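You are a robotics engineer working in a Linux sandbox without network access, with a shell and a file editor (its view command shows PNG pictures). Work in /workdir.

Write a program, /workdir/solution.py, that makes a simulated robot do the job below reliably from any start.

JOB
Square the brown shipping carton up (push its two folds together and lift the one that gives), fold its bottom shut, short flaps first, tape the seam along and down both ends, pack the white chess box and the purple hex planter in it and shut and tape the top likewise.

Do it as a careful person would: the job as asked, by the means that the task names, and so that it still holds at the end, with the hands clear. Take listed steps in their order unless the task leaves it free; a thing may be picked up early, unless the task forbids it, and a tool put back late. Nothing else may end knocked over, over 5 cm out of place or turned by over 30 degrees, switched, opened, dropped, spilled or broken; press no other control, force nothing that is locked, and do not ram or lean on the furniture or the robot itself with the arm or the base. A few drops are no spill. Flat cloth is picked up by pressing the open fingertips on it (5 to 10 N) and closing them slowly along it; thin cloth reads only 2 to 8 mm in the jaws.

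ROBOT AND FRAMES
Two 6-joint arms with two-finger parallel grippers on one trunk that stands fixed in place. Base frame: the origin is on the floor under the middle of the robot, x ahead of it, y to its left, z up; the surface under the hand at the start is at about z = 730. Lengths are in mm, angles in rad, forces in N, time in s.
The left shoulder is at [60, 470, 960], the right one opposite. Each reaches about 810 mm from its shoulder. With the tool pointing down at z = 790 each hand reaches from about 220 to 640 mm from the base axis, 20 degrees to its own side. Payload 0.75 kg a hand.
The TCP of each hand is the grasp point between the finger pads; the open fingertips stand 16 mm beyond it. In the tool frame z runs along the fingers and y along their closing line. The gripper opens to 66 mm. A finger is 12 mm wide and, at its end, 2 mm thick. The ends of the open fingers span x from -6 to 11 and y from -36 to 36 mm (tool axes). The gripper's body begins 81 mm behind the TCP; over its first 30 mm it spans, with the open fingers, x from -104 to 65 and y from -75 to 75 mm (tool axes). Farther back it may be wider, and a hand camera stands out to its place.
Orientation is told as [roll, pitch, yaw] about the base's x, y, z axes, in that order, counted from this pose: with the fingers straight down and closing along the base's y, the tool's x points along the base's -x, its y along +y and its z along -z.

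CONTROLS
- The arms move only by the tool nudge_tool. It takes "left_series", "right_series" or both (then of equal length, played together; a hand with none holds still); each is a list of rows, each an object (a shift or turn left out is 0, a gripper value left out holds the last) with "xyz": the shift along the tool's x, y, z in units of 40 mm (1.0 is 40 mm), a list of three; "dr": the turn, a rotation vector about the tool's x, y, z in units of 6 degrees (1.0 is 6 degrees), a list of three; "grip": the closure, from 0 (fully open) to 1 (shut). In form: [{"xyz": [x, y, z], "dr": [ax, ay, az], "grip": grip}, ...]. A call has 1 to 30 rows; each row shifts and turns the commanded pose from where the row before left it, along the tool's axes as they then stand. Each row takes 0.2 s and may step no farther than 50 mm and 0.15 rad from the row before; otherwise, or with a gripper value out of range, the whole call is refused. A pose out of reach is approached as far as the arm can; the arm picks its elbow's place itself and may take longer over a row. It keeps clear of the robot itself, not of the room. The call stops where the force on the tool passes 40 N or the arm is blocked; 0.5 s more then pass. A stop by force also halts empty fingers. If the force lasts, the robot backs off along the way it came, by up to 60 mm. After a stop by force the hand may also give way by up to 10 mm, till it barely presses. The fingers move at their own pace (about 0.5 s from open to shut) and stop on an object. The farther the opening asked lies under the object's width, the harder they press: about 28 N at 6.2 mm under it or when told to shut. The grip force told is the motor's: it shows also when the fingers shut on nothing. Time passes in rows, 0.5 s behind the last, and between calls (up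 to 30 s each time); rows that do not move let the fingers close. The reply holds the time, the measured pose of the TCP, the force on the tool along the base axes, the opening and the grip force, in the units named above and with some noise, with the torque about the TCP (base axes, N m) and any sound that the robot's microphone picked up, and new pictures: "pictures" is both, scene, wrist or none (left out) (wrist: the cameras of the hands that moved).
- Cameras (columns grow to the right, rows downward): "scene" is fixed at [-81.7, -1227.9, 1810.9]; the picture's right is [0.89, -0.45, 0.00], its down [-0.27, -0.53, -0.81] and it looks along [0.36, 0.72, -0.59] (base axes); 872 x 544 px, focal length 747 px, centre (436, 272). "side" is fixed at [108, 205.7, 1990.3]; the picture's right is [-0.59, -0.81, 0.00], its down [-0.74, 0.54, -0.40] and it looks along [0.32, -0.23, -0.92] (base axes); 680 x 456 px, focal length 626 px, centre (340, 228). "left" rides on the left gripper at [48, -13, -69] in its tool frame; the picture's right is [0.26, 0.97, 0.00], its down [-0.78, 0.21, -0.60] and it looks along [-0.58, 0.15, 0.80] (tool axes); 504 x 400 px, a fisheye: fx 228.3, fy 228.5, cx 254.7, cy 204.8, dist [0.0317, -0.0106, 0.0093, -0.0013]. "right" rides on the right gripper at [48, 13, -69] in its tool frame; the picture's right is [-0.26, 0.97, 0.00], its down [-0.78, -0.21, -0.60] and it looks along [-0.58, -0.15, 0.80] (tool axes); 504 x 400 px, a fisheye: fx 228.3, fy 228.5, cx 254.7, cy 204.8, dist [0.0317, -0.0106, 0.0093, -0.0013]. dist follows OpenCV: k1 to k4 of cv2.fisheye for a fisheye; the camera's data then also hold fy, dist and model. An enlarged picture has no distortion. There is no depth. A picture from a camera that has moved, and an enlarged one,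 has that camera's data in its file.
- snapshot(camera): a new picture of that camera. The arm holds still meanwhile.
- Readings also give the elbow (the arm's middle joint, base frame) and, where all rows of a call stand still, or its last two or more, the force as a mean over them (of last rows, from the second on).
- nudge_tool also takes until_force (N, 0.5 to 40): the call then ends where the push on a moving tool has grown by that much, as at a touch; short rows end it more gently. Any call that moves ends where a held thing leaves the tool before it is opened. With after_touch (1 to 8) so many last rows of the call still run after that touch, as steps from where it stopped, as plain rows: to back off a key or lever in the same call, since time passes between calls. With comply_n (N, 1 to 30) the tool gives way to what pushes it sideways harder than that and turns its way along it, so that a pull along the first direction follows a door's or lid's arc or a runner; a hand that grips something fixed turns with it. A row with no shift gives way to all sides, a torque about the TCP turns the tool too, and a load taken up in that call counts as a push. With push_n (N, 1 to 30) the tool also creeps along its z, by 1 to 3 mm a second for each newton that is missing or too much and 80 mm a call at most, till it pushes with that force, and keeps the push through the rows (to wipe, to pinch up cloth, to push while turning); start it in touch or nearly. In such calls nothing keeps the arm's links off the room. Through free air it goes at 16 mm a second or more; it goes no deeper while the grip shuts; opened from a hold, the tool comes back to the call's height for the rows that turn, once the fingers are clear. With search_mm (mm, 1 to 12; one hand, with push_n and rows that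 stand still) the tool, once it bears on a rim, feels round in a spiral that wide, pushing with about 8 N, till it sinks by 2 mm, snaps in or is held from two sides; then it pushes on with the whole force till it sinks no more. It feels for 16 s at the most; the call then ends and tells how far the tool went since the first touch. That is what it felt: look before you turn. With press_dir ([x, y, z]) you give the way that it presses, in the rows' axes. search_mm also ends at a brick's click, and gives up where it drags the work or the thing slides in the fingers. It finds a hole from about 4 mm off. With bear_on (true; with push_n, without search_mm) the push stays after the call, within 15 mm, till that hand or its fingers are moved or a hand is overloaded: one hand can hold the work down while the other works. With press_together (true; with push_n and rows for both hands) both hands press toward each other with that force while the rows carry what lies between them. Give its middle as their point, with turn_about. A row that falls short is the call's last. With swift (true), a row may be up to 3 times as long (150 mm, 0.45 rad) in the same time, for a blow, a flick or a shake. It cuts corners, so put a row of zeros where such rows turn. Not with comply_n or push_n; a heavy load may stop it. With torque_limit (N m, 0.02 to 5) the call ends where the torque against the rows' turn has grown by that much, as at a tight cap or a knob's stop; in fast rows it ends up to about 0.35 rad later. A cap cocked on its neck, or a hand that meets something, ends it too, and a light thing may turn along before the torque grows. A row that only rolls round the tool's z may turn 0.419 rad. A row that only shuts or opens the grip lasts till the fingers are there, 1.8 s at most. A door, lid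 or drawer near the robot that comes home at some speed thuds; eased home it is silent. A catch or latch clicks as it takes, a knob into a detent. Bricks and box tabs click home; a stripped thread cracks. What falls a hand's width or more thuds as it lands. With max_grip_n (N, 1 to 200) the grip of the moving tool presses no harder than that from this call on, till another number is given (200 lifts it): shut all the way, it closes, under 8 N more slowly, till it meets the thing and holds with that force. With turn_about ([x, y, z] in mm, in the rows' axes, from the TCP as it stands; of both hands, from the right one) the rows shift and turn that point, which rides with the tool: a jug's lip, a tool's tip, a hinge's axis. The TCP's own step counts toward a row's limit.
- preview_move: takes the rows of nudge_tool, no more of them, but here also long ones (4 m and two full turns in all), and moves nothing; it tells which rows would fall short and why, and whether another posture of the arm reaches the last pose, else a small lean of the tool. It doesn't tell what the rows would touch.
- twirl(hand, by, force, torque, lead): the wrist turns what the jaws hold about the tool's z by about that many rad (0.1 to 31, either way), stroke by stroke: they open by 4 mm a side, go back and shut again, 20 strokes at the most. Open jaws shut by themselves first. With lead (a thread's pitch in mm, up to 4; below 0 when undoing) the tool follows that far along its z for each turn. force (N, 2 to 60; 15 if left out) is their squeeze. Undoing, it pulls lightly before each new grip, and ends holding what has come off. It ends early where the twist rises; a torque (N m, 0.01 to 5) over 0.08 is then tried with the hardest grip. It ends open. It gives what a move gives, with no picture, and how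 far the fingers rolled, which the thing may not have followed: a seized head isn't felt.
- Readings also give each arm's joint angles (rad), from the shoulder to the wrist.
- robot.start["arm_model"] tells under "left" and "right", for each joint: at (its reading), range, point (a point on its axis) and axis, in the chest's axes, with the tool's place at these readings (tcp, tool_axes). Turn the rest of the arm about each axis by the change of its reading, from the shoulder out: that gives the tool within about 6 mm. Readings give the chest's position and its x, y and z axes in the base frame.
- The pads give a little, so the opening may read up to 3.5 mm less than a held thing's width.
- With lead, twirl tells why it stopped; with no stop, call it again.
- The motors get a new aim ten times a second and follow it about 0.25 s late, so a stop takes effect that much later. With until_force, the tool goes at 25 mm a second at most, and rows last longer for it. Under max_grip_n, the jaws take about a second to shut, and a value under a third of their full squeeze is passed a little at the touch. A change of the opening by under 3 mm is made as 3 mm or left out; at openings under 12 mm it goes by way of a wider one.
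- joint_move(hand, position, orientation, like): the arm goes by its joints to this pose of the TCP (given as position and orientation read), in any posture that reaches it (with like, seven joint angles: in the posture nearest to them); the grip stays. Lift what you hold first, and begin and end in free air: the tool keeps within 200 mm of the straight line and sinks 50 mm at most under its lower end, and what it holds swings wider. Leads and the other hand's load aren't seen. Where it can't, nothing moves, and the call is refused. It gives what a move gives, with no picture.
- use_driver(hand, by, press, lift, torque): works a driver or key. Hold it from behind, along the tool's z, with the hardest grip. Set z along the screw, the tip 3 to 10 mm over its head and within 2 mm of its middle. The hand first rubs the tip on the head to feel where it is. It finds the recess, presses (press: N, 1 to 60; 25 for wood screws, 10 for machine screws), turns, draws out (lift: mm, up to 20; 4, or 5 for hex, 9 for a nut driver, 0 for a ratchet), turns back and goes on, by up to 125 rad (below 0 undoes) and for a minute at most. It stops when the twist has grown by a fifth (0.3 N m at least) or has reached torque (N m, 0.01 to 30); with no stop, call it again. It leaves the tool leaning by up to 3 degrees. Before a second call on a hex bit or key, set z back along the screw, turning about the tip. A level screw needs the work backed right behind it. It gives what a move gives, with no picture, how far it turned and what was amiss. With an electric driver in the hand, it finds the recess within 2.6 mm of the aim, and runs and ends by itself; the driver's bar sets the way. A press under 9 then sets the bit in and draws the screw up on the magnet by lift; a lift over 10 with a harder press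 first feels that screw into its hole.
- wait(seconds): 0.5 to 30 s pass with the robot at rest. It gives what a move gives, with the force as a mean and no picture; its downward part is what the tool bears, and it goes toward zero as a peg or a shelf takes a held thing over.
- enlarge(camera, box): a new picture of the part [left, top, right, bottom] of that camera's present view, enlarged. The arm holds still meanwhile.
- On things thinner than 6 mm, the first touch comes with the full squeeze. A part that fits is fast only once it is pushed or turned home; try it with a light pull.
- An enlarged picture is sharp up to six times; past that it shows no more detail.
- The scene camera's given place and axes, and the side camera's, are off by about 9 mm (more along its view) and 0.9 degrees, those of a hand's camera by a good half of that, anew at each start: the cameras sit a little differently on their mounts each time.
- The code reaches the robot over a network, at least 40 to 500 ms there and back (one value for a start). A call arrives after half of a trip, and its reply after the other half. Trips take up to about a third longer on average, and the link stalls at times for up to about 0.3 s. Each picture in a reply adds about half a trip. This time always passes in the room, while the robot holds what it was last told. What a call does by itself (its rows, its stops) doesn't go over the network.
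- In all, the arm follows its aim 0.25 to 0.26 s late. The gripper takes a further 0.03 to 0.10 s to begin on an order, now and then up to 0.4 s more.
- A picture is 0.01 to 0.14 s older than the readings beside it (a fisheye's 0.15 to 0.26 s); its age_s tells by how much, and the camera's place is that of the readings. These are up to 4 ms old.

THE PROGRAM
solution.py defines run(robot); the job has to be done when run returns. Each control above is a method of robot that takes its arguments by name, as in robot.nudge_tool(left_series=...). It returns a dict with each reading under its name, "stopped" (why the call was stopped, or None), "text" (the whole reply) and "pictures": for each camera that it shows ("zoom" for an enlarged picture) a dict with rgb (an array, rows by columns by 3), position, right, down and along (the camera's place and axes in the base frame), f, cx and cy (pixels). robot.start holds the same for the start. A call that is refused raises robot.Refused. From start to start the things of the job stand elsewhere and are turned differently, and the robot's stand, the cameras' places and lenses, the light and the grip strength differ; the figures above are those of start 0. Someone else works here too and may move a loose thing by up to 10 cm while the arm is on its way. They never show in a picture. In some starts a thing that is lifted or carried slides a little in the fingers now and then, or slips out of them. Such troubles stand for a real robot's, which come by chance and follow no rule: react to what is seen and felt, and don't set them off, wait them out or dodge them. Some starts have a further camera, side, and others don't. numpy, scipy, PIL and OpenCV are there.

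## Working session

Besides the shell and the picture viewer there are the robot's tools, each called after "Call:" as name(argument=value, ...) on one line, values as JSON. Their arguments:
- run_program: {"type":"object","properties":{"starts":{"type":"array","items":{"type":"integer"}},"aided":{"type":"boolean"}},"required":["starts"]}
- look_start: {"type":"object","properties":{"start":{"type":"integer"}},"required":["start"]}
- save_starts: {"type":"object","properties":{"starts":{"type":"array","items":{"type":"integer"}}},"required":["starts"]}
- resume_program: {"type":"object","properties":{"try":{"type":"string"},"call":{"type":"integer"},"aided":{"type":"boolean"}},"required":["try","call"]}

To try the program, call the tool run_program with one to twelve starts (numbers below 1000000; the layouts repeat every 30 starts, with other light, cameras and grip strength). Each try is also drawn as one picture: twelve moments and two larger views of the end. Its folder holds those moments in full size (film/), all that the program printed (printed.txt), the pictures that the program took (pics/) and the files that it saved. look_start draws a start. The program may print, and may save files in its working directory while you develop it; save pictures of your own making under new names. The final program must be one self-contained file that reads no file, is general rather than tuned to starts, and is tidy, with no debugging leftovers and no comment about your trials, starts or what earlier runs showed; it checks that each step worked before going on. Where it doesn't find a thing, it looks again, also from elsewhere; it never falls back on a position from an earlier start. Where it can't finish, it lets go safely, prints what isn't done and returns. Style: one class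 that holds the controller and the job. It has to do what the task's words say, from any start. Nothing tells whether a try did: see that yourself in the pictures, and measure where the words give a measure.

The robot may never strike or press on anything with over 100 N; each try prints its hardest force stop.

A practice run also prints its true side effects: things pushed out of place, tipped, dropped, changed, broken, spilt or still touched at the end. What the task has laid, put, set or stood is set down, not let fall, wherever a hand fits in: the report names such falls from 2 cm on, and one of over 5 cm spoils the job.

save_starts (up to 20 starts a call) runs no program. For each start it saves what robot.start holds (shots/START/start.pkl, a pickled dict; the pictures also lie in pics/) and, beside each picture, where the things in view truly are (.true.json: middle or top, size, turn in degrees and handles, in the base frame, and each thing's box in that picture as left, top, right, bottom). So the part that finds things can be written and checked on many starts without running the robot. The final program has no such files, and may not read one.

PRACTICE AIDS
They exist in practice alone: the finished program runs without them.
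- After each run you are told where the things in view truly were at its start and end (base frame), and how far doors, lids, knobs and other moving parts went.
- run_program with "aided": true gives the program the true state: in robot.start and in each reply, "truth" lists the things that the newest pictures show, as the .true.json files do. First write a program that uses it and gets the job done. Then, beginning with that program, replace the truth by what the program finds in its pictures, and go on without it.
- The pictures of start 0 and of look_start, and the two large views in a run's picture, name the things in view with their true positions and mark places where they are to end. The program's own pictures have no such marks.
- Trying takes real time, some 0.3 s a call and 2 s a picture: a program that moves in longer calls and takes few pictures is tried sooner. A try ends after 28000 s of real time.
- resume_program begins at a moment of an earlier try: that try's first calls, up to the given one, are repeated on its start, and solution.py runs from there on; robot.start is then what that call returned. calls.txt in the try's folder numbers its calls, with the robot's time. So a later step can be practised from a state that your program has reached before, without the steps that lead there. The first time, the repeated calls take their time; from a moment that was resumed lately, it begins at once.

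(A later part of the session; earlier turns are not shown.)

```bash
cd /workdir; ls; wc -l src/*.py; cat tools/build; cat src/70_tape.py
```

```text
dev
pics
runs
shots
solution.py
src
src_087
src_088
src_090
start0
tests
tools
view
   120 src/00_head.py
   337 src/10_arm.py
   230 src/20_see.py
   173 src/25_shapes.py
    97 src/30_survey.py
   135 src/40_carry.py
   204 src/50_flat.py
    87 src/60_flaps.py
   340 src/70_tape.py
    55 src/80_flip.py
   123 src/85_pack.py
    41 src/90_job.py
     3 src/99_tail.py
  1945 total
#!/bin/bash
# build [test.py]: the final program, or with the development hook and a test
cd /workdir
if [ -n "$1" ]; then cat $(ls src/*.py | grep -v 99_) dev/hook.py "$1" > solution.py
else cat src/*.py | grep -vE '^\s*(self\.(probe|mark|roller|item)\(|log\(|self\.last = |if index < self\.first)' > solution.py; fi
python3 -c "import ast;ast.parse(open('solution.py').read())" && wc -l solution.py

    # ------------------------------------------------------------------ the tape

    END = LENGTH / 2 + PLY
    # The stretches of the tape: the roller's station for each piece that sticks, its last, the gun's pitch, and its force.
    STRETCHES = ((-END - vec(48, 33, 16), -END - 15, -55, 2.6), (17.5 * np.arange(12) - 103, 95, 10, 6.5),
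                 (END + vec(10, 30, 47), END + 52, 62, 2.6))
    # For each pass over a stretch: how far ahead of its stations and how far beside the seam the roller aims.
    PASSES = ((0, 0), (-5, 0), (0, 8), (0, -8))

    OPEN = vec(490, -570, TABLE)
    NOSE, STOP = vec(112, -26.4, 0), 55  # the gun swivels in the fingers till its handle meets the hand, at this tilt

    def rearing(self, place, grip, angles):
        """The hand's poses while it holds the gun's handle up by these angles and the nose stays where it lies."""
        way, nose = self.holding(place, grip), place.p + place.R @ self.NOSE
        return [Way(nose + turn(place.R[:, 1], angle) @ (way.p - nose), way.R) for angle in angles]

    def gun_grips(self):
        return [(3 * abs(skew) + 1.5 * (40 - tilt), Way(vec(-78, -26.4, 27), turn(Z, skew) @ turn(Y, -tilt) @ DOWN @ turn(Z, 180)))
                for skew in range(-12, 13, 2) for tilt in range(8, 41, 4)]

    def lifting(self, place, grip):
        """The hand's poses from the gun lying in a place to its nose hanging clear of the table."""
        ways = self.rearing(place, grip, np.linspace(0, self.STOP + 4 - np.degrees(np.arcsin(grip.R[0, 2])), 4))
        return ways + [Way(ways[-1].p + Z * 60, ways[-1].R)]

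    def take_gun(self):
        """Lifts the gun in a light grip, so that its handle swivels up against the hand, and then holds it fast."""
        for _ in range(4):
            self.find("tape gun", "right")
            grip, (*rising, above) = self.take("tape gun", "right", self.gun_grips(),
                                               lambda place, grip: [(0, self.lifting(place, grip))])
            self.gun_home = self.gun_home or self.places["tape gun"]
            self.in_hand(grip)
            self.move(right=rising, step=8)
            self.grip("right", 1)
            self.move(right=above, step=15)
            self.see_gun()
            if self.gun_sits():
                return
            self.put_gun()
        raise Unfinished("the tape gun doesn't sit in the hand")

    def gun_sits(self):
        return self.gun.p[2] < 35 and 38 < self.swivel < self.STOP + 4

    def put_gun(self):
        """Lays the gun down, nose first, where it was found."""
        plans = [(cost, self.lifting(self.gun_home, grip)[::-1]) for cost, grip in self.gun_grips()]
        above, *sinking, down = self.choose("right", plans, ("tape gun", "table", "back of the table"))
        self.travel("right", above, 25)
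        self.move(right=[*sinking, Way(down.p - Z * 3, down.R)], step=8)
        self.note("tape gun", *self.gun_home[:2])
        self.let_go("right")

    def right_gun(self):
        """Lets an overturned gun hang from its handle's end, and lays it down on its plate near its place."""
        end = vec(-168, -26.4, 28)
        grips = [(abs(tilt) + 3 * abs(skew) + side / 6, Way(end, turn(Z, skew) @ turn(Y, tilt) @ turn(Z, side)))
                 for side in (0, 180) for skew in range(-12, 13, 4) for tilt in range(-30, 41, 10)]

        def hoisting(place, grip):
            way = self.holding(place, grip)
            inward = (self.SHOULDER["right"] + X * 380 - way.p) * LEVEL
            for share in (0.3, 0.6, 0.9):
                yield 20 * share, [Way(way.p + Z * 170, way.R), Way(way.p + Z * 330 + inward * share, way.R)]

        grip, ways = self.take("tape gun", "right", grips, hoisting)
        self.move(right=ways, step=15)
        self.probe("hanging")
        spot, side, plans = vec(540, self.gun_home.p[1] - 20, TABLE), turn(Z, 180 * (grip.R[1, 1] < 0)), []
        for yaw, tilt in product(range(-40, 11, 10), range(30, 81, 10)):
            arc = [way.p for way in self.rearing(Way(spot, turn(Z, yaw)), Way(end, DOWN), range(75, -1, -15))]
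            plans.append((abs(tilt - 50) + abs(yaw + 10),
                          [Way(p, turn(Z, yaw) @ turn(Y, -lean) @ DOWN @ side)
                           for p, lean in zip([arc[0] + Z * 65] * 2 + arc, (tilt - 30, *np.linspace(tilt, 15, 7)))]))
        first, *ways = self.choose("right", plans)
        self.move(right=first, by_joints=True, step=20)
        self.probe("over")
        self.move(right=ways, step=12)
        self.probe("laid")
        self.note("tape gun", spot, turn(Z, heading(ways[-1].R[:, 2])))
        self.let_go("right")

    def fetch_gun(self, on_edge):
        """Carries the fallen gun into the open; one that stands on its edge is tipped toward its plate there."""
        R = self.places["tape gun"].R
        nose = unit(R[:, 0] * LEVEL)
        point, line, width = ((vec(-92, -26.4, 28), R[:, 1], None) if not on_edge else
                              (vec(-168, -26.4, 28), R[:, 2], 28) if R[2, 0] < -0.4 else (Z * 27 + R[2] * 38, R[:, 2], 52))
        grips = [(abs(tilt - 20) + 3 * abs(skew), Way(point, R.T @ turn(Z, skew) @ frame(nose * sin(tilt) - Z * cos(tilt), side * line)))
                 for side in (1, -1) for tilt in range(0, 41, 10) for skew in (0, -5, 5)]

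        def carrying(place, grip):
            for by in (0, -30, 30):
                tipped = turn(Z, by) @ turn(np.cross(R[:, 2], Z), 45) if on_edge else turn(Z, by)
                end = self.lying("tape gun", self.OPEN + turn(Z, by) @ nose * 35, tipped @ place.R)
                yield abs(by), [self.holding(Way(at.p + Z * lift, at.R), grip) for at, lift in ((place, 150), (end, 150), (end, 0))]

        grip, (lifted, above, down) = self.take("tape gun", "right", grips, carrying, width)
        self.grip("right", 1)
        self.move(right=lifted, step=12)
        self.probe("hanging")
        self.travel("right", above, 25)
        self.move(right=down, step=10)
        self.probe("laid")
        self.note("tape gun", *self.lying("tape gun", self.OPEN, down.R @ grip.R.T)[:2])
        self.let_go("right")

    def restore_gun(self):
        """Sees that the gun lies in its place, and brings it back there if it has slipped out of the hand."""
        for _ in range(10):
            try:
                self.find("tape gun", "right")
            except Unfinished:
                continue
            place = self.places["tape gun"]
            if norm(place.p - self.gun_home.p) < 30 and norm(twist(place.R.T @ self.gun_home.R)) < 0.3:
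                self.gun_fallen = False
                return
            on_edge = abs(place.R[2, 2]) < 0.5
            with suppress(Slipped):
                if on_edge or self.corners("tape gun", *place[:2])[:, 0].min() < 270 or norm((place.p - self.carton.p)[:2]) < 330:
                    self.fetch_gun(on_edge)
                elif place.R[2, 2] < 0:
                    self.right_gun()
                else:
                    self.take_gun()
                    self.put_gun()
        raise Unfinished("the tape gun can't be laid back")

    def in_hand(self, grip, free=True):
        """Notes how the gun lies in the right hand; while it hangs free, the hand's tilt is to follow its swivel."""
        self.gun = grip
        self.bear("tape gun", "right", grip)
        self.point["right"], self.load["right"] = (self.ROLLER - grip.p) @ grip.R, ((Z * 29 - grip.p) @ grip.R, 1)
        if free:
            self.swivel = np.degrees(np.arctan2(grip.R[0, 2], -grip.R[2, 2]))

    def see_gun(self, free=True):
        turns = ((0, 0), (-12, 0), (12, 0), (0, 7), (0, -7))[:5 if free else 1]
        self.in_hand(self.see_held("tape gun", "right", self.look("right"), self.gun, (6, 1.5, 4, 4, 10, 5), turns)
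                     or self.gun, free)

    def track_carton(self):
        """Follows the carton, which gives a little, by the camera or the fingertips of the hand that holds it."""
        if self.pinned is not None:
            self.note_carton(self.carton._replace(p=self.pinned + self.tip("left") * LEVEL))
            return
        found = self.fit_carton([self.look("left")], self.carton, reaches=(40, 32, 24, 16, 10, 6, 4))
        self.note_carton(found.carton if found.share > 0.66 and found.count > 25 else self.carton)

    def on_seam(self, s):
        """The point of the seam that lies s from its middle, and the way outward; past the ends, s runs down the walls."""
        middle, along, _ = self.rim()
        down = max(abs(s) - self.END, 0)
        return middle + along * np.clip(s, -self.END, self.END) + Z * (self.PLY - down), along * np.sign(s) if down else Z

    def station(self, s, pitch, force=0, gap=0, aside=0):
        """The right hand's pose with the roller on the seam; pitch is how far the gun's nose points back along it."""
        (point, out), (_, along, across) = self.on_seam(s), self.rim()
        nose, back = -Z * cos(pitch) - along * sin(pitch), Z * sin(pitch) - along * cos(pitch)
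        R = frame(across * cos(self.swivel) + nose * sin(self.swivel), -back)
        return Way(point + across * aside + out * (self.ROLLER_RADIUS + gap) - R @ self.point["right"], R, None, -out * force)

    def hover(self, *stations):
        """Takes the roller through stations (s, pitch, gap) that lie off the card."""
        self.trim["right"] = np.zeros(3)
        self.move(right=[self.station(s, pitch, 0, gap) for s, pitch, gap in stations], step=12)

    def touch_down(self, s, pitch, force, aside):
        """Presses the roller on a station; gives the force that is felt just before the touch."""
        self.see_gun()
        self.track_carton()
        self.move(right=self.station(s, pitch, 0, 20, aside), step=12)
        self.settle("right")
        self.move(right=self.station(s, pitch, 0, 12, aside), step=5)
        self.settle("right", axes=self.rim()[2][None])
        self.sounds, idle = [], self.felt("right")
        self.move(right=self.station(s, pitch, 0, -4, aside), step=5)
        self.trim["right"] += self.rim()[2] * force * (abs(s) < self.END)
        self.roller("touch")
        self.roll(s, pitch, force, aside, idle)
        if norm(np.cross(self.lag("right"), self.on_seam(s)[1])) > 4:
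            self.roll(s, pitch, force, aside, idle)
        self.sounds = ["rip"][:self.rips()]
        return idle

    def roll(self, s, pitch, force, aside, idle):
        """Rolls on to a station, and corrects track and force from there on; tells whether the roller is on the card."""
        way = self.station(s, pitch, force, -4, aside)
        if not self.move(right=way, step=5):
            return False
        self.see_gun(free=False)
        inward, lag = unit(way.push), self.lag("right")
        amend = lag - inward * (lag @ inward)
        if abs(s) > self.END:
            slopes = self.leverage("right", self.true_angles("right"), self.point["right"]) @ inward
            amend += inward * 700 * (self.STIFFNESS @ slopes ** 2) * (force - (self.felt("right") - idle) @ inward)
        self.trim["right"] = np.clip(self.trim["right"] + 0.6 * amend, -25, 25)
        self.roller(f"{s:.0f}")
        return lag @ inward > -10 and norm(lag) < 20

    def rips(self):
        """How often tape has been heard coming off the roll: once for each short stretch that sticks."""
        return sum(sound.count("rip") for sound in self.sounds)

    def hold_flaps(self, force):
        """Presses both long flaps level, with one finger on each; the fingers close as the flaps' edges near each other."""
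        middle, along, across = self.rim()
        path = ((78, 0, 0), (52, 0, 0), (40, 0.03, 0.3), (32, 0.27, 0.5), (22, 0.44, 0.7), (11, 0.54, 0.85), (3, 0.56, 1))
        above, near, *pressing = self.choose("left", [
            (0, [self.at_tip(middle + along * 50 + Z * height, R, closure, -Z * force * share) for height, closure, share in path])
            for R in (frame(-along * sin(37) - Z * cos(37), side * across) for side in (1, -1)) if R[2, 0] < 0])
        self.travel("left", above)
        self.move(left=near, step=15)
        self.settle("left", 1.5)
        self.move(left=pressing, step=6)
        self.probe("held")
        self.pinned = None
        self.note_carton(self.folded([2, 3], 88))

    def hold_side(self):
        """Presses on the carton beside the seam, out of the gun's way."""
        middle, along, across = self.rim()
        spot, ahead = middle + along * 65 + across * 54 + Z * self.PLY, -0.46 * along - 0.89 * across
        above, near, touching, pressing = self.choose("left", [
            (0, [self.at_tip(spot + Z * height, frame(ahead * sin(58) - Z * cos(58), side * np.cross(Z, ahead)), 1, -Z * force)
                 for height, force in ((60, 0), (18, 0), (-1, 0), (-1, 12))]) for side in (1, -1)])
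        self.move(left=[self.shifted("left", by) for by in (Z * 10, Z * 50 + along * 50)], step=15)
        self.travel("left", above)
        self.move(left=near, step=15)
        self.settle("left")
        self.move(left=touching, step=8)
        self.pinned = self.carton.p - self.tip("left") * LEVEL + ahead * 5
        self.move(left=pressing, step=8)
        self.track_carton()

    def cut(self, s):
        """Tips the gun's blade into the tape till that snaps."""
        for pitch in (50, 42, 36, 30, 24):
            if not any("snap" in sound for sound in self.sounds):
                self.move(right=self.station(s, pitch, 2.5), step=8)
        self.hover((s, 35, 25))

    def lay(self, stations, limit, pitch, force):
        """Rolls over a stretch, pressing harder and creeping on where no tape is heard; the left hand makes way in time."""
        for ahead, aside in self.PASSES:
            self.hover((stations[0] + ahead, pitch, 22))
            idle = self.touch_down(stations[0] + ahead, pitch, force, aside)
            for count, s in enumerate(stations + ahead, 1):
                if self.pinned is None and s > -5:
                    self.hold_side()
                for harder, creep in ((1, 0), (1, 3), (1.2, 5), (1.4, 7), (1.6, 8)):
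                    rolling = self.roll(min(s + creep, limit), pitch, force * harder, aside, idle)
                    if self.rips() >= count or not rolling:
                        break
                if not rolling or self.rips() < count - 1:
                    break
            if self.rips() >= len(stations):
                return self.cut(s) if s > self.END else self.hover((s, pitch, 22))
            self.hover((s, pitch, 22))

    def run_tape(self):
        """Tapes up one end, along the seam and down the other end."""
        first, seam, last = self.STRETCHES
        _, along, across = self.rim()
        near = [(pitch, self.station(-125, pitch, 0, gap)) for pitch, gap in ((-45, 70), (-45, 50), (-30, 60), (-20, 60))]
        self.travel("right", self.choose("right", [
            (pitch - lean, [Way(way.p + Z * 10 - across * 3.4 * lean, turn(along, lean) @ way.R)])
            for pitch, way in near for lean in (35, 25, 15, 0)])[0], 25)
        self.see_gun()
        if not self.gun_sits():
            return
        self.hover((-125, -45, 45))
        self.lay(*first)
        self.hover((-109, -45, 22), (-108, -25, 22))
        self.lay(*seam)
        if self.pinned is not None:
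            self.hover((90, 10, 22), (108, 40, 22), (109, 55, 22))
            self.lay(*last)
            self.hover((109, 35, 40), (100, 25, 70))

    def tape(self):
        """Takes the gun, does as much of the taping as can be done, and lays the gun back."""
        self.take_gun()
        self.mark("gun")
        try:
            self.run_tape()
        except Unfinished:
            log("TAPE", traceback.format_exc()[-90:])
            with suppress(Unfinished):
                self.move(right=self.shifted("right", -self.goal["right"].R[:, 2] * 40), step=12)
        self.put_gun()

    def is_taped(self):
        """Whether the hands' cameras see the tape's colour, against the card beside it, all along the seam and its ends."""
        middle, along, across = self.rim()
        views = []
        for hand, end in zip(HANDS, (along, -along)):
            views += [self.peek(hand, middle + end * 70 - Z * 15, Z + end * lean, 240) for lean in (0.3, 1.2)]
            self.park(hand)
        self.note_carton(self.fit_carton(views, self.carton, reaches=(36, 24, 16, 10, 6, 4, 3)).carton)
        shown = []
        for s in (*(-self.END - vec(45, 29, 13)), *(17.5 * np.arange(12) - 96.25), *(self.END + vec(13, 29, 45))):
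            point, out = self.on_seam(s)
            points, best = point + across * vec(-8, 0, 8, -48, 48)[:, None], -1.0
            for view in views:
                pixels, weights = self.sighting(view, points)
                if weights.all() and unit(self.camera(view.hand, view.q)[0] - point) @ out > 0.3:
                    orange = self.pick(view.colour, pixels) @ vec(1, 0, -1)
                    best = max(best, orange[:3].mean() - orange[3:].max())
            shown.append(best)
        log("   tape", np.round(shown, 1))
        return min(shown) > 0.15

    def seal(self):
        """Shuts and tapes the end of the carton that is up."""
        for force in (19, 22, 22, 22, 24, 24):
            self.fold_flaps()
            self.mark("folded")
            self.park("right")
            self.see_standing("left")
            self.hold_flaps(force)
            self.see_standing("right")
            with suppress(Slipped):
                self.tape()
            self.move(left=[self.shifted("left", Z * z) for z in (10, 80)], step=20)
            taped = self.is_taped()
            if taped:
                self.note_carton(self.folded([0, 1, 2, 3], 90))
            else:
                self.see_standing("right", [2, 3, 2])
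            self.restore_gun()
            if taped:
                return
            self.see_standing()
            self.place_carton(2)
        raise Unfinished("the tape doesn't hold the flaps shut")
```

```bash
cd /workdir; cat src/00_head.py src/10_arm.py
```

```text
"""Squares a flat carton, shuts and tapes its bottom, packs it, and shuts and tapes its top.

Lengths are in mm, forces in N; angles are in degrees unless they belong to a joint.
"""
from collections import namedtuple
from contextlib import suppress
from itertools import dropwhile, product
from types import SimpleNamespace

import cv2
import numpy as np
from scipy.spatial import ConvexHull
from scipy.spatial.distance import cdist
from scipy.spatial.transform import Rotation

X, Y, Z = np.eye(3)
LEVEL = np.array([1.0, 1.0, 0.0])
DOWN = np.diag([-1.0, 1.0, -1.0])
HANDS = ("left", "right")
TABLE = 730.0
Unfinished, Slipped = RuntimeError, InterruptedError

# A pose of the TCP, with the closure of the grip and the force with which the hand is to push there.
Way = namedtuple("Way", "p R grip push", defaults=(None, None))
# A convex body in its place, with the weights of log red, green and blue by which it stands out (None: it only hides).
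Part = namedtuple("Part", "body p R tint")
# The middle and axes of the carton (x along the long walls, y along the tube), the angle between its walls, and
# how far its flaps are folded: those at the -y and the +y end, each on the -x, +x, -z and +z wall.
Carton = namedtuple("Carton", "p R angle flaps")


def vec(*values):
    return np.array(values if len(values) > 1 else values[0], float)


def norm(v):
    return float(np.linalg.norm(v))


def unit(v):
    return vec(v) / norm(v)


def sin(degrees):
    return np.sin(np.radians(degrees))


def cos(degrees):
    return np.cos(np.radians(degrees))


def wrap(degrees, period=360.0):
    return (degrees + period / 2) % period - period / 2


def heading(v):
    return float(np.degrees(np.arctan2(v[1], v[0])))


def toward(degrees):
    return vec(cos(degrees), sin(degrees), 0)


def spin(rotation_vector):
    return cv2.Rodrigues(vec(rotation_vector))[0]


def swing(axis, angles):
    """The rotations about a unit axis by any array of angles in rad."""
    K = np.cross(np.eye(3), axis)
    angles = np.asarray(angles)[..., None, None]
    return np.eye(3) + np.sin(angles) * K + (1 - np.cos(angles)) * (K @ K)


def turn(axis, degrees):
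    return spin(unit(axis) * np.radians(degrees))


def twist(R):
    return Rotation.from_matrix(R).as_rotvec()


def frame(z, y):
    """The rotation whose z axis is z and whose y axis is as near to y as can be."""
    z = unit(z)
    y = unit(y - z * (y @ z))
    return np.column_stack([np.cross(y, z), y, z])


def solid(corners, spacing=9.0, above=-np.inf):
    """A convex body: its faces, and points along its edges (above a height) with the two faces that meet at each."""
    hull = ConvexHull(vec(corners))
    samples = []
    for face, (triangle, neighbours) in enumerate(zip(hull.simplices, hull.neighbors)):
        for k, other in enumerate(neighbours):
            sides = hull.equations[[face, other]]
            if other > face and sides[0, :3] @ sides[1, :3] < 0.998:
                a, b = hull.points[np.delete(triangle, k)]
                count = round(norm(b - a) / spacing) if max(a[2], b[2]) > above else 0
                samples += [(a + (b - a) * (i + 0.5) / count, unit(b - a), sides) for i in range(count)]
    points, tangents, sides = map(np.array, zip(*samples))
    return SimpleNamespace(faces=np.unique(hull.equations.round(5), axis=0), half=np.abs(hull.points).max(0), corners=hull.points,
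                           points=points, tangents=tangents, sides=sides)


def block(*size):
    return solid(vec(list(product((-0.5, 0.5), repeat=3))) * size)


def hiding(parts):
    return [part._replace(tint=None) for part in parts]


def prism(radius, height, sides):
    return solid([toward(360 * k / sides) * radius + Z * z * height for k in range(sides) for z in (-0.5, 0.5)])


class CartonPacker:
    """The controller of the two arms, the vision, and the job."""

    # ------------------------------------------------------------------ the arms

    SHOULDER = {"left": vec(60, 470, 960), "right": vec(60, -470, 960)}
    UPPER_ARM, FOREARM, HAND, ELBOW_OFFSET = 305.94, 300.0, 200.0, 0.1974
    JOINT_LOW = vec(-3.054, -1.815, 0.035, -3.054, -1.832, -3.054)
    JOINT_HIGH = vec(3.054, 1.2217, 3.106, 3.054, 2.199, 3.054)
    STIFFNESS = vec(43, 265, 227, 10.4, 37.1, 10.4)  # N m per rad
    FRICTION = vec(4.5, 10, 9.5, 3.5, 3, 6) / 1000  # rad by which a joint trails its aim
    UNBORNE = vec(0, 11, 6, 2, 3, 0)  # weight at the hand that each joint's motor doesn't make up for
    EFFORT = vec(450, 450, 350, 120, 160, 60)  # mm of way that a rad of each joint counts as
    FINGERTIP = vec(4, 0, 16)

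    def __init__(self, robot):
        self.robot = robot
        self.reading = dict(robot.start)
        self.sounds = []
        self.errors = {h: np.zeros(12) for h in HANDS}  # of the six joints' readings, and of the camera's mount
        self.aim = {h: self.forward(h, self.angles(h)) for h in HANDS}
        self.goal = {h: Way(*self.pose(h)) for h in HANDS}
        self.lead = {h: np.zeros(6) for h in HANDS}
        self.trim = {h: np.zeros(3) for h in HANDS}
        self.point = {h: self.FINGERTIP for h in HANDS}
        self.load = {h: None for h in HANDS}
        self.held = {h: np.zeros((0, 4)) for h in HANDS}
        self.carried = {h: None for h in HANDS}
        self.adrift = set(HANDS)
        self.tone = {h: np.zeros(3) for h in HANDS}
        self.things = {}
        self.places, self.grasps = {}, {}
        self.carton = None
        self.pinned = None  # the carton's middle, from the left fingertips while these press on it
        self.gun, self.swivel, self.gun_home, self.gun_fallen = None, 0.0, None, False
        self.dice = np.random.default_rng(0)

    def links(self, hand, q):
        """The point and axis of each joint, and the pose of the TCP, at these joint angles."""
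        side = 1 if hand == "right" else -1
        p, R, joints = self.SHOULDER[hand], np.eye(3), []
        chain = ((side * Z, 0, 0), (Y, self.ELBOW_OFFSET, self.UPPER_ARM), (Y, -self.ELBOW_OFFSET, self.FOREARM),
                 (side * Z, 0, 0), (Y, 0, 0), (side * Z, 0, self.HAND))
        for angle, (axis, offset, length) in zip(np.moveaxis(q, -1, 0), chain):
            joints.append((p, R @ axis))
            R = R @ (swing(axis, angle + offset) if angle.ndim else spin(axis * (angle + offset)))
            p = p + R[..., 2] * length
        return joints, p, R

    def forward(self, hand, q):
        return self.links(hand, q)[1:]

    def joints(self, hand, p, R):
        """The joint angles for a pose of the TCP, or None where the arm is too short."""
        side = 1 if hand == "right" else -1
        w = p - R[:, 2] * self.HAND - self.SHOULDER[hand]
        bend = (w @ w - self.UPPER_ARM ** 2 - self.FOREARM ** 2) / (2 * self.UPPER_ARM * self.FOREARM)
        if abs(bend) > 0.985:
            return None
        elbow = np.arccos(bend)
        waist = np.arctan2(w[1], w[0])
        pitch = (np.arctan2(np.hypot(w[0], w[1]), w[2])
                 - np.arctan2(self.FOREARM * np.sin(elbow), self.UPPER_ARM + self.FOREARM * bend))
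        M = (spin(Z * waist) @ spin(Y * (pitch + elbow))).T @ R
        return vec(side * waist, pitch - self.ELBOW_OFFSET, elbow + self.ELBOW_OFFSET,
                   side * np.arctan2(M[1, 2], M[0, 2]), np.arccos(np.clip(M[2, 2], -1, 1)),
                   side * np.arctan2(M[2, 1], -M[2, 0]))

    def spare(self, hand, q):
        """How far, in rad, these joint angles stay from their limits, from a straight elbow and from a wrist flip."""
        q = q - self.errors[hand][:6]
        return min((q - self.JOINT_LOW).min(), (self.JOINT_HIGH - q).min(), q[..., 4].min() - 0.15, q[..., 2].min() - 0.4)

    def margin(self, hand, ways):
        """What the joints have to spare along these poses."""
        Q = [self.joints(hand, w[0], w[1]) for w in ways]
        if any(q is None for q in Q):
            return -9.0
        return -1.0 if len(Q) > 1 and np.abs(np.diff(Q, axis=0)).max() > 2.0 else self.spare(hand, vec(Q))

    def choose(self, hand, plans, ignore=None):
        """Of (cost, poses) plans, the poses that are cheapest once joint limits and nearby things are counted."""
        best = (np.inf, None)
        for cost, ways in sorted(plans, key=lambda plan: plan[0]):
            margin = self.margin(hand, ways) if cost < best[0] else -1
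            if margin > 0.02:
                cost += 200 * max(0, 0.2 - margin)
                if ignore is not None:
                    gap = self.clearance(hand, vec([self.joints(hand, w.p, w.R) for w in ways]), ignore).min()
                    cost += 3 * max(0, 12 - gap) if gap > -20 else np.inf
                best = min(best, (cost, ways), key=lambda plan: plan[0])
        if best[1] is None:
            raise Unfinished(f"the {hand} hand has no posture for the next move")
        return best[1]

    def angles(self, hand):
        return np.delete(vec(self.reading[hand + "_joint angles"]), 2)

    def true_angles(self, hand):
        return self.angles(hand) + self.errors[hand][:6]

    def pose(self, hand):
        """Where the TCP truly is, by the readings and their known errors."""
        return self.forward(hand, self.true_angles(hand))

    def tip(self, hand):
        p, R = self.pose(hand)
        return p + R @ self.point[hand]

    def width(self, hand):
        return self.reading[hand + "_width"]

    def call(self, name, **arguments):
        reply = getattr(self.robot, name)(**arguments)
        self.reading.update(reply)
        self.sounds += [line for line in reply.get("text", "").split("\n") if line.startswith("heard")]
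        return reply

    def leverage(self, hand, q, point):
        """By how many rad each joint gives for each newton at a point of the tool."""
        joints, p, R = self.links(hand, q)
        return vec([np.cross(axis, p + R @ point - at) for at, axis in joints]) / 1000 / self.STIFFNESS[:, None]

    def sag(self, hand, q):
        """By how much the joints give under the arm's weight and its load."""
        sag = self.leverage(hand, q, -100 * Z)[:, 2] * self.UNBORNE
        if self.load[hand] is not None:
            sag += self.leverage(hand, q, self.load[hand][0])[:, 2] * self.load[hand][1]
        return sag

    def felt(self, hand):
        """The force with which a hand pushes at its working point, going by how far its soft joints give."""
        q = self.true_angles(hand)
        give = self.joints(hand, *self.aim[hand]) - self.angles(hand) - self.sag(hand, q)
        slopes = self.leverage(hand, q, self.point[hand]) / self.FRICTION[:, None]
        return np.linalg.solve(slopes.T @ slopes + np.eye(3) / 100, slopes.T @ (give / self.FRICTION))

    def between(self, hand, a, b, share, by_joints):
        """The pose that lies this share of the way from a to b."""
        if by_joints:
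            qa, qb = self.joints(hand, a.p, a.R), self.joints(hand, b.p, b.R)
            if qa is None or qb is None:
                raise Unfinished(f"the {hand} hand can't reach {b.p.round()}")
            p, R = self.forward(hand, qa + (qb - qa) * share)
        else:
            p, R = a.p + (b.p - a.p) * share, a.R @ spin(twist(a.R.T @ b.R) * share)
        pushes = [np.zeros(3) if w.push is None else w.push for w in (a, b)]
        return Way(p, R, b.grip, pushes[0] + (pushes[1] - pushes[0]) * share)

    def sample(self, routes, step, by_joints):
        """Cuts the hands' routes into equally many poses that lie at most step apart."""
        poses = {h: [] for h in routes}
        last = {h: self.goal[h] for h in routes}
        for i in range(max(map(len, routes.values()))):
            ends = {h: Way(*route[min(i, len(route) - 1)]) for h, route in routes.items()}
            count = 1
            for h, end in ends.items():
                probe = [self.between(h, last[h], end, k / 6, by_joints) for k in range(7)]
                for a, b in zip(probe, probe[1:]):
                    count = max(count, 6 * norm(b.p - a.p) / step, 6 * norm(twist(a.R.T @ b.R)) / 0.135,
                                6 * norm(b.push - a.push) / 4)
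            count = int(np.ceil(count - 1e-6))
            for h, end in ends.items():
                poses[h] += [self.between(h, last[h], end, (k + 1) / count, by_joints) for k in range(count)]
            last = ends
        return poses

    def aims(self, hand, poses):
        """What has to be commanded for the soft, sticking joints to pass through these poses."""
        before = self.joints(hand, self.goal[hand].p, self.goal[hand].R)
        lead, aims = self.lead[hand], []
        for way in poses:
            q = self.joints(hand, way.p, way.R)
            trimmed = self.joints(hand, way.p + self.trim[hand], way.R)
            if q is None or trimmed is None or np.abs(q - before).max() > 1.2:
                raise Unfinished(f"the {hand} hand can't reach {way.p.round()}")
            lead = np.clip(lead + 4 * (q - before), -self.FRICTION, self.FRICTION)
            aimed = (trimmed - self.errors[hand][:6] + lead + self.sag(hand, q)
                     + self.leverage(hand, q, self.point[hand]) @ way.push)
            limited = np.clip(aimed, self.JOINT_LOW + 0.01, self.JOINT_HIGH - 0.01)
            if np.abs(limited - aimed).max() > 0.08:
                raise Unfinished(f"the {hand} hand can't reach {way.p.round()}")
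            aims.append(Way(*self.forward(hand, limited), way.grip))
            before = q
        return aims, lead

    def move(self, left=None, right=None, step=42.0, by_joints=False, **options):
        """Moves one hand or both through the given poses; tells whether they got to the end."""
        routes = {h: r if isinstance(r, list) else [r] for h, r in zip(HANDS, (left, right)) if r is not None}
        poses = self.sample(routes, step, by_joints)
        planned = {h: self.aims(h, poses[h]) for h in routes}
        rows, reached = {h: [] for h in routes}, []
        last = {h: Way(*self.aim[h]) for h in routes}
        for ends in zip(*(planned[h][0] for h in routes)):
            ends = dict(zip(routes, ends))
            count = int(1 + max(max(norm(e.p - last[h].p) / 49, norm(twist(last[h].R.T @ e.R)) / 0.148)
                                for h, e in ends.items()))
            for k in range(count):
                for h, end in ends.items():
                    a, b = last[h], self.between(h, last[h], end, 1 / (count - k), False)
                    row = {"xyz": (a.R.T @ (b.p - a.p) / 40).tolist(),
                           "dr": (np.degrees(twist(a.R.T @ b.R)) / 6).tolist()}
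                    rows[h].append(row if b.grip is None else {**row, "grip": float(b.grip)})
                    last[h] = b
                reached.append(dict(last))
        for first in range(0, len(reached), 30):
            series = {h + "_series": rows[h][first:first + 30] for h in routes}
            reply = self.call("nudge_tool", **series, **options)
            if reply["stopped"] or "out of reach" in reply["text"] or "fell short" in reply["text"]:
                self.recover(routes)
                return False
            for h in routes:
                self.aim[h] = reached[first:first + 30][-1][h][:2]
        for h in routes:
            self.goal[h], self.lead[h] = poses[h][-1], planned[h][1]
        self.check_hands()
        return True

    def recover(self, moved):
        """After a stop, which slackens both hands: anchors them, and has one that was pressing at rest press again."""
        pressing = {h: (self.goal[h], self.trim[h]) for h in HANDS if h not in moved and np.any(self.goal[h].push)}
        self.call("wait", seconds=1)
        self.adrift.update(HANDS)
        self.anchor()
        self.check_hands()
        for hand, (way, self.trim[hand]) in pressing.items():
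            self.move(**{hand: way}, step=6)

    def anchor(self, like=None):
        """Tells each hand whose aim is no longer known exactly, in absolute terms, to stay where it is."""
        for hand in sorted(self.adrift):
            self.goal[hand], self.lead[hand], self.trim[hand] = Way(*self.pose(hand)), np.zeros(6), np.zeros(3)
            p, R = self.aim[hand] = self.forward(hand, self.angles(hand) + self.sag(hand, self.true_angles(hand)))
            with suppress(self.robot.Refused):
                self.call("joint_move", hand=hand, position=p.tolist(),
                          like=np.insert(self.angles(hand) if like is None else like, 2, 0).tolist(),
                          orientation=Rotation.from_matrix(R @ DOWN).as_euler("xyz").tolist())
                self.adrift.discard(hand)

    def lag(self, hand):
        """How far the hand's working point still is from where it was sent."""
        return self.goal[hand].p + self.goal[hand].R @ self.point[hand] - self.tip(hand)

    def shifted(self, hand, by=(0, 0, 0), grip=None):
        return Way(self.goal[hand].p + vec(by), self.goal[hand].R, grip)

    def grip(self, hand, closure, force=200):
        return self.move(**{hand: self.goal[hand]._replace(grip=closure)}, max_grip_n=force)

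    def settle(self, hand, tolerance=2.0, axes=np.eye(3)):
        """Corrects the aim of a hand that is free along these axes till it is where it was sent."""
        for _ in range(3):
            lag = self.lag(hand) @ axes.T @ axes
            if norm(lag) < tolerance:
                return
            self.trim[hand] = np.clip(self.trim[hand] + lag, -15, 15)
            self.move(**{hand: self.goal[hand]})

    def at_tip(self, point, R, grip=None, push=None):
        """The pose that puts the middle of the fingertips at a point."""
        return Way(point - R @ self.FINGERTIP, R, grip, push)

    # ------------------------------------------------------------------ ways through the room

    # Balls (x, y, z, radius, in the tool's axes) that fill a shut hand; the first four move with the fingers.
    BALLS = vec((3, 4, 0, 16), (3, -4, 0, 16), (0, 22, -42, 25), (0, -22, -42, 25), (0, 58, -90, 25), (0, -58, -90, 25),
                (0, 0, -95, 30), (54, 0, -85, 20), (-82, 0, -105, 34), (-40, 0, -120, 30), (0, 0, -145, 38),
                (0, 0, -200, 45))
    ROOM = {"table": [Part(block(1400, 2000, 200), vec(400, 0, TABLE - 100), np.eye(3), None)],
            "platform": [Part(block(600, 1500, 300), vec(-110, 0, 690), np.eye(3), None)]}

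    def balls(self, hand, q, with_load=True):
        """Middles and radii of balls that fill the arm, the hand and what it holds."""
        joints, p, R = self.links(hand, q)
        local = np.vstack([self.BALLS, self.held[hand][:None if with_load else 0]])
        local[:4, 1] += np.sign(local[:4, 1]) * self.width(hand) / 2
        shoulder, elbow, wrist = (joints[k][0] for k in (1, 2, 4))
        arm = [wrist + (elbow - wrist) * share for share in (0.25, 0.5, 0.75, 1)] + [(elbow + shoulder) / 2]
        return (np.concatenate([p[..., None, :] + local[:, :3] @ np.swapaxes(R, -1, -2), np.stack(arm, -2)], -2),
                np.append(local[:, 3], np.full(len(arm), 48)))

    def clearance(self, hand, q, ignore=()):
        """How far the arm keeps from the room, the things in it and the other arm."""
        middles, radii = self.balls(hand, q)
        other = HANDS[hand == "left"]
        others, other_radii = self.balls(other, self.true_angles(other))
        gaps = [(cdist(middles.reshape(-1, 3), others) - other_radii - 12).min(1).reshape(middles.shape[:-1])]
        for part in (part for name, parts in {**self.ROOM, **self.things}.items() if name not in ignore for part in parts):
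            beyond = np.abs((middles - part.p) @ part.R) - part.body.half
            gaps.append(np.linalg.norm(np.maximum(beyond, 0), axis=-1) + np.minimum(beyond.max(-1), 0))
        return (np.min(gaps, 0) - radii).min(-1)

    def route(self, hand, way):
        """Joint angles on a short way to a pose that keeps clear of everything."""
        ends = [self.joints(hand, w.p, w.R) for w in (self.goal[hand], way)]
        if ends[0] is None or ends[1] is None:
            raise Unfinished(f"the {hand} hand can't reach {way.p.round()}")
        first, last = ends
        at_ends = self.clearance(hand, vec(ends))
        shares = np.linspace(0, 1, 9)[1:, None]

        def costs(vias):
            stops = np.concatenate([np.broadcast_to(first, (len(vias), 1, 6)), vias,
                                    np.broadcast_to(last, (len(vias), 1, 6))], 1)
            q = (stops[:, :-1, None] + np.diff(stops, axis=1)[:, :, None] * shares).reshape(len(vias), -1, 6)
            wanted = np.minimum(32, np.minimum(*(gap - 3 + 0.2 * np.linalg.norm((q - end) * self.EFFORT, axis=-1)
                                                 for gap, end in zip(at_ends, ends))))
            outreach = np.sin(q[..., 1] + self.ELBOW_OFFSET) + np.sin(q[..., 1] + q[..., 2])
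            lack = np.maximum(wanted - self.clearance(hand, q), 100 * (0.45 - outreach)).max(1).clip(0)
            height = self.forward(hand, q)[0][..., 2].mean(1) if self.carried[hand] else 0
            return np.linalg.norm(np.diff(stops, axis=1) * self.EFFORT, axis=-1).sum(1) + 60 * lack + 2 * height, lack

        best = first + (last - first) * vec(1 / 3, 2 / 3)[:, None]
        if costs(best[None])[1][0] == 0:
            return [last]
        dice = self.dice
        low, high = np.maximum(self.JOINT_LOW + 0.15, vec(-9, -9, 0.6, -9, 0.3, -9)), self.JOINT_HIGH - 0.15
        for scale in (1, 1, 0.6, 0.4, 0.25, 0.15, 0.1):
            vias = best + scale * (dice.normal(size=(160, 2, 6)) + dice.normal(size=(160, 1, 6))) * 90 / self.EFFORT.clip(200)
            vias[:20] = vec(ends) + dice.normal(size=(20, 2, 6)) * 0.08 - vec(0, 0.3, 0, 0, 0, 0)
            vias = np.concatenate([best[None], np.clip(vias, low, high)])
            cost, lack = costs(vias)
            best = vias[cost.argmin()]
        if lack[cost.argmin()] > 14:
            raise Unfinished(f"the {hand} hand finds no free way to {way.p.round()}")
        return [*best, last]

    def travel(self, hand, way, step=42.0):
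        """Takes a hand to a pose through free air."""
        self.trim[hand] = np.zeros(3)
        for _ in range(3):
            if self.angles(hand)[4] < 0:  # the wrist has flipped
                self.adrift = {hand}
                self.anchor(like=self.joints(hand, *self.aim[hand]))
            ways = [Way(*self.forward(hand, q), way.grip) for q in self.route(hand, way)]
            if self.move(**{hand: ways}, by_joints=True, step=step):
                if hand not in self.adrift:
                    return
                self.anchor()
        raise Unfinished(f"the {hand} hand is held up on its way to {way.p.round()}")
```

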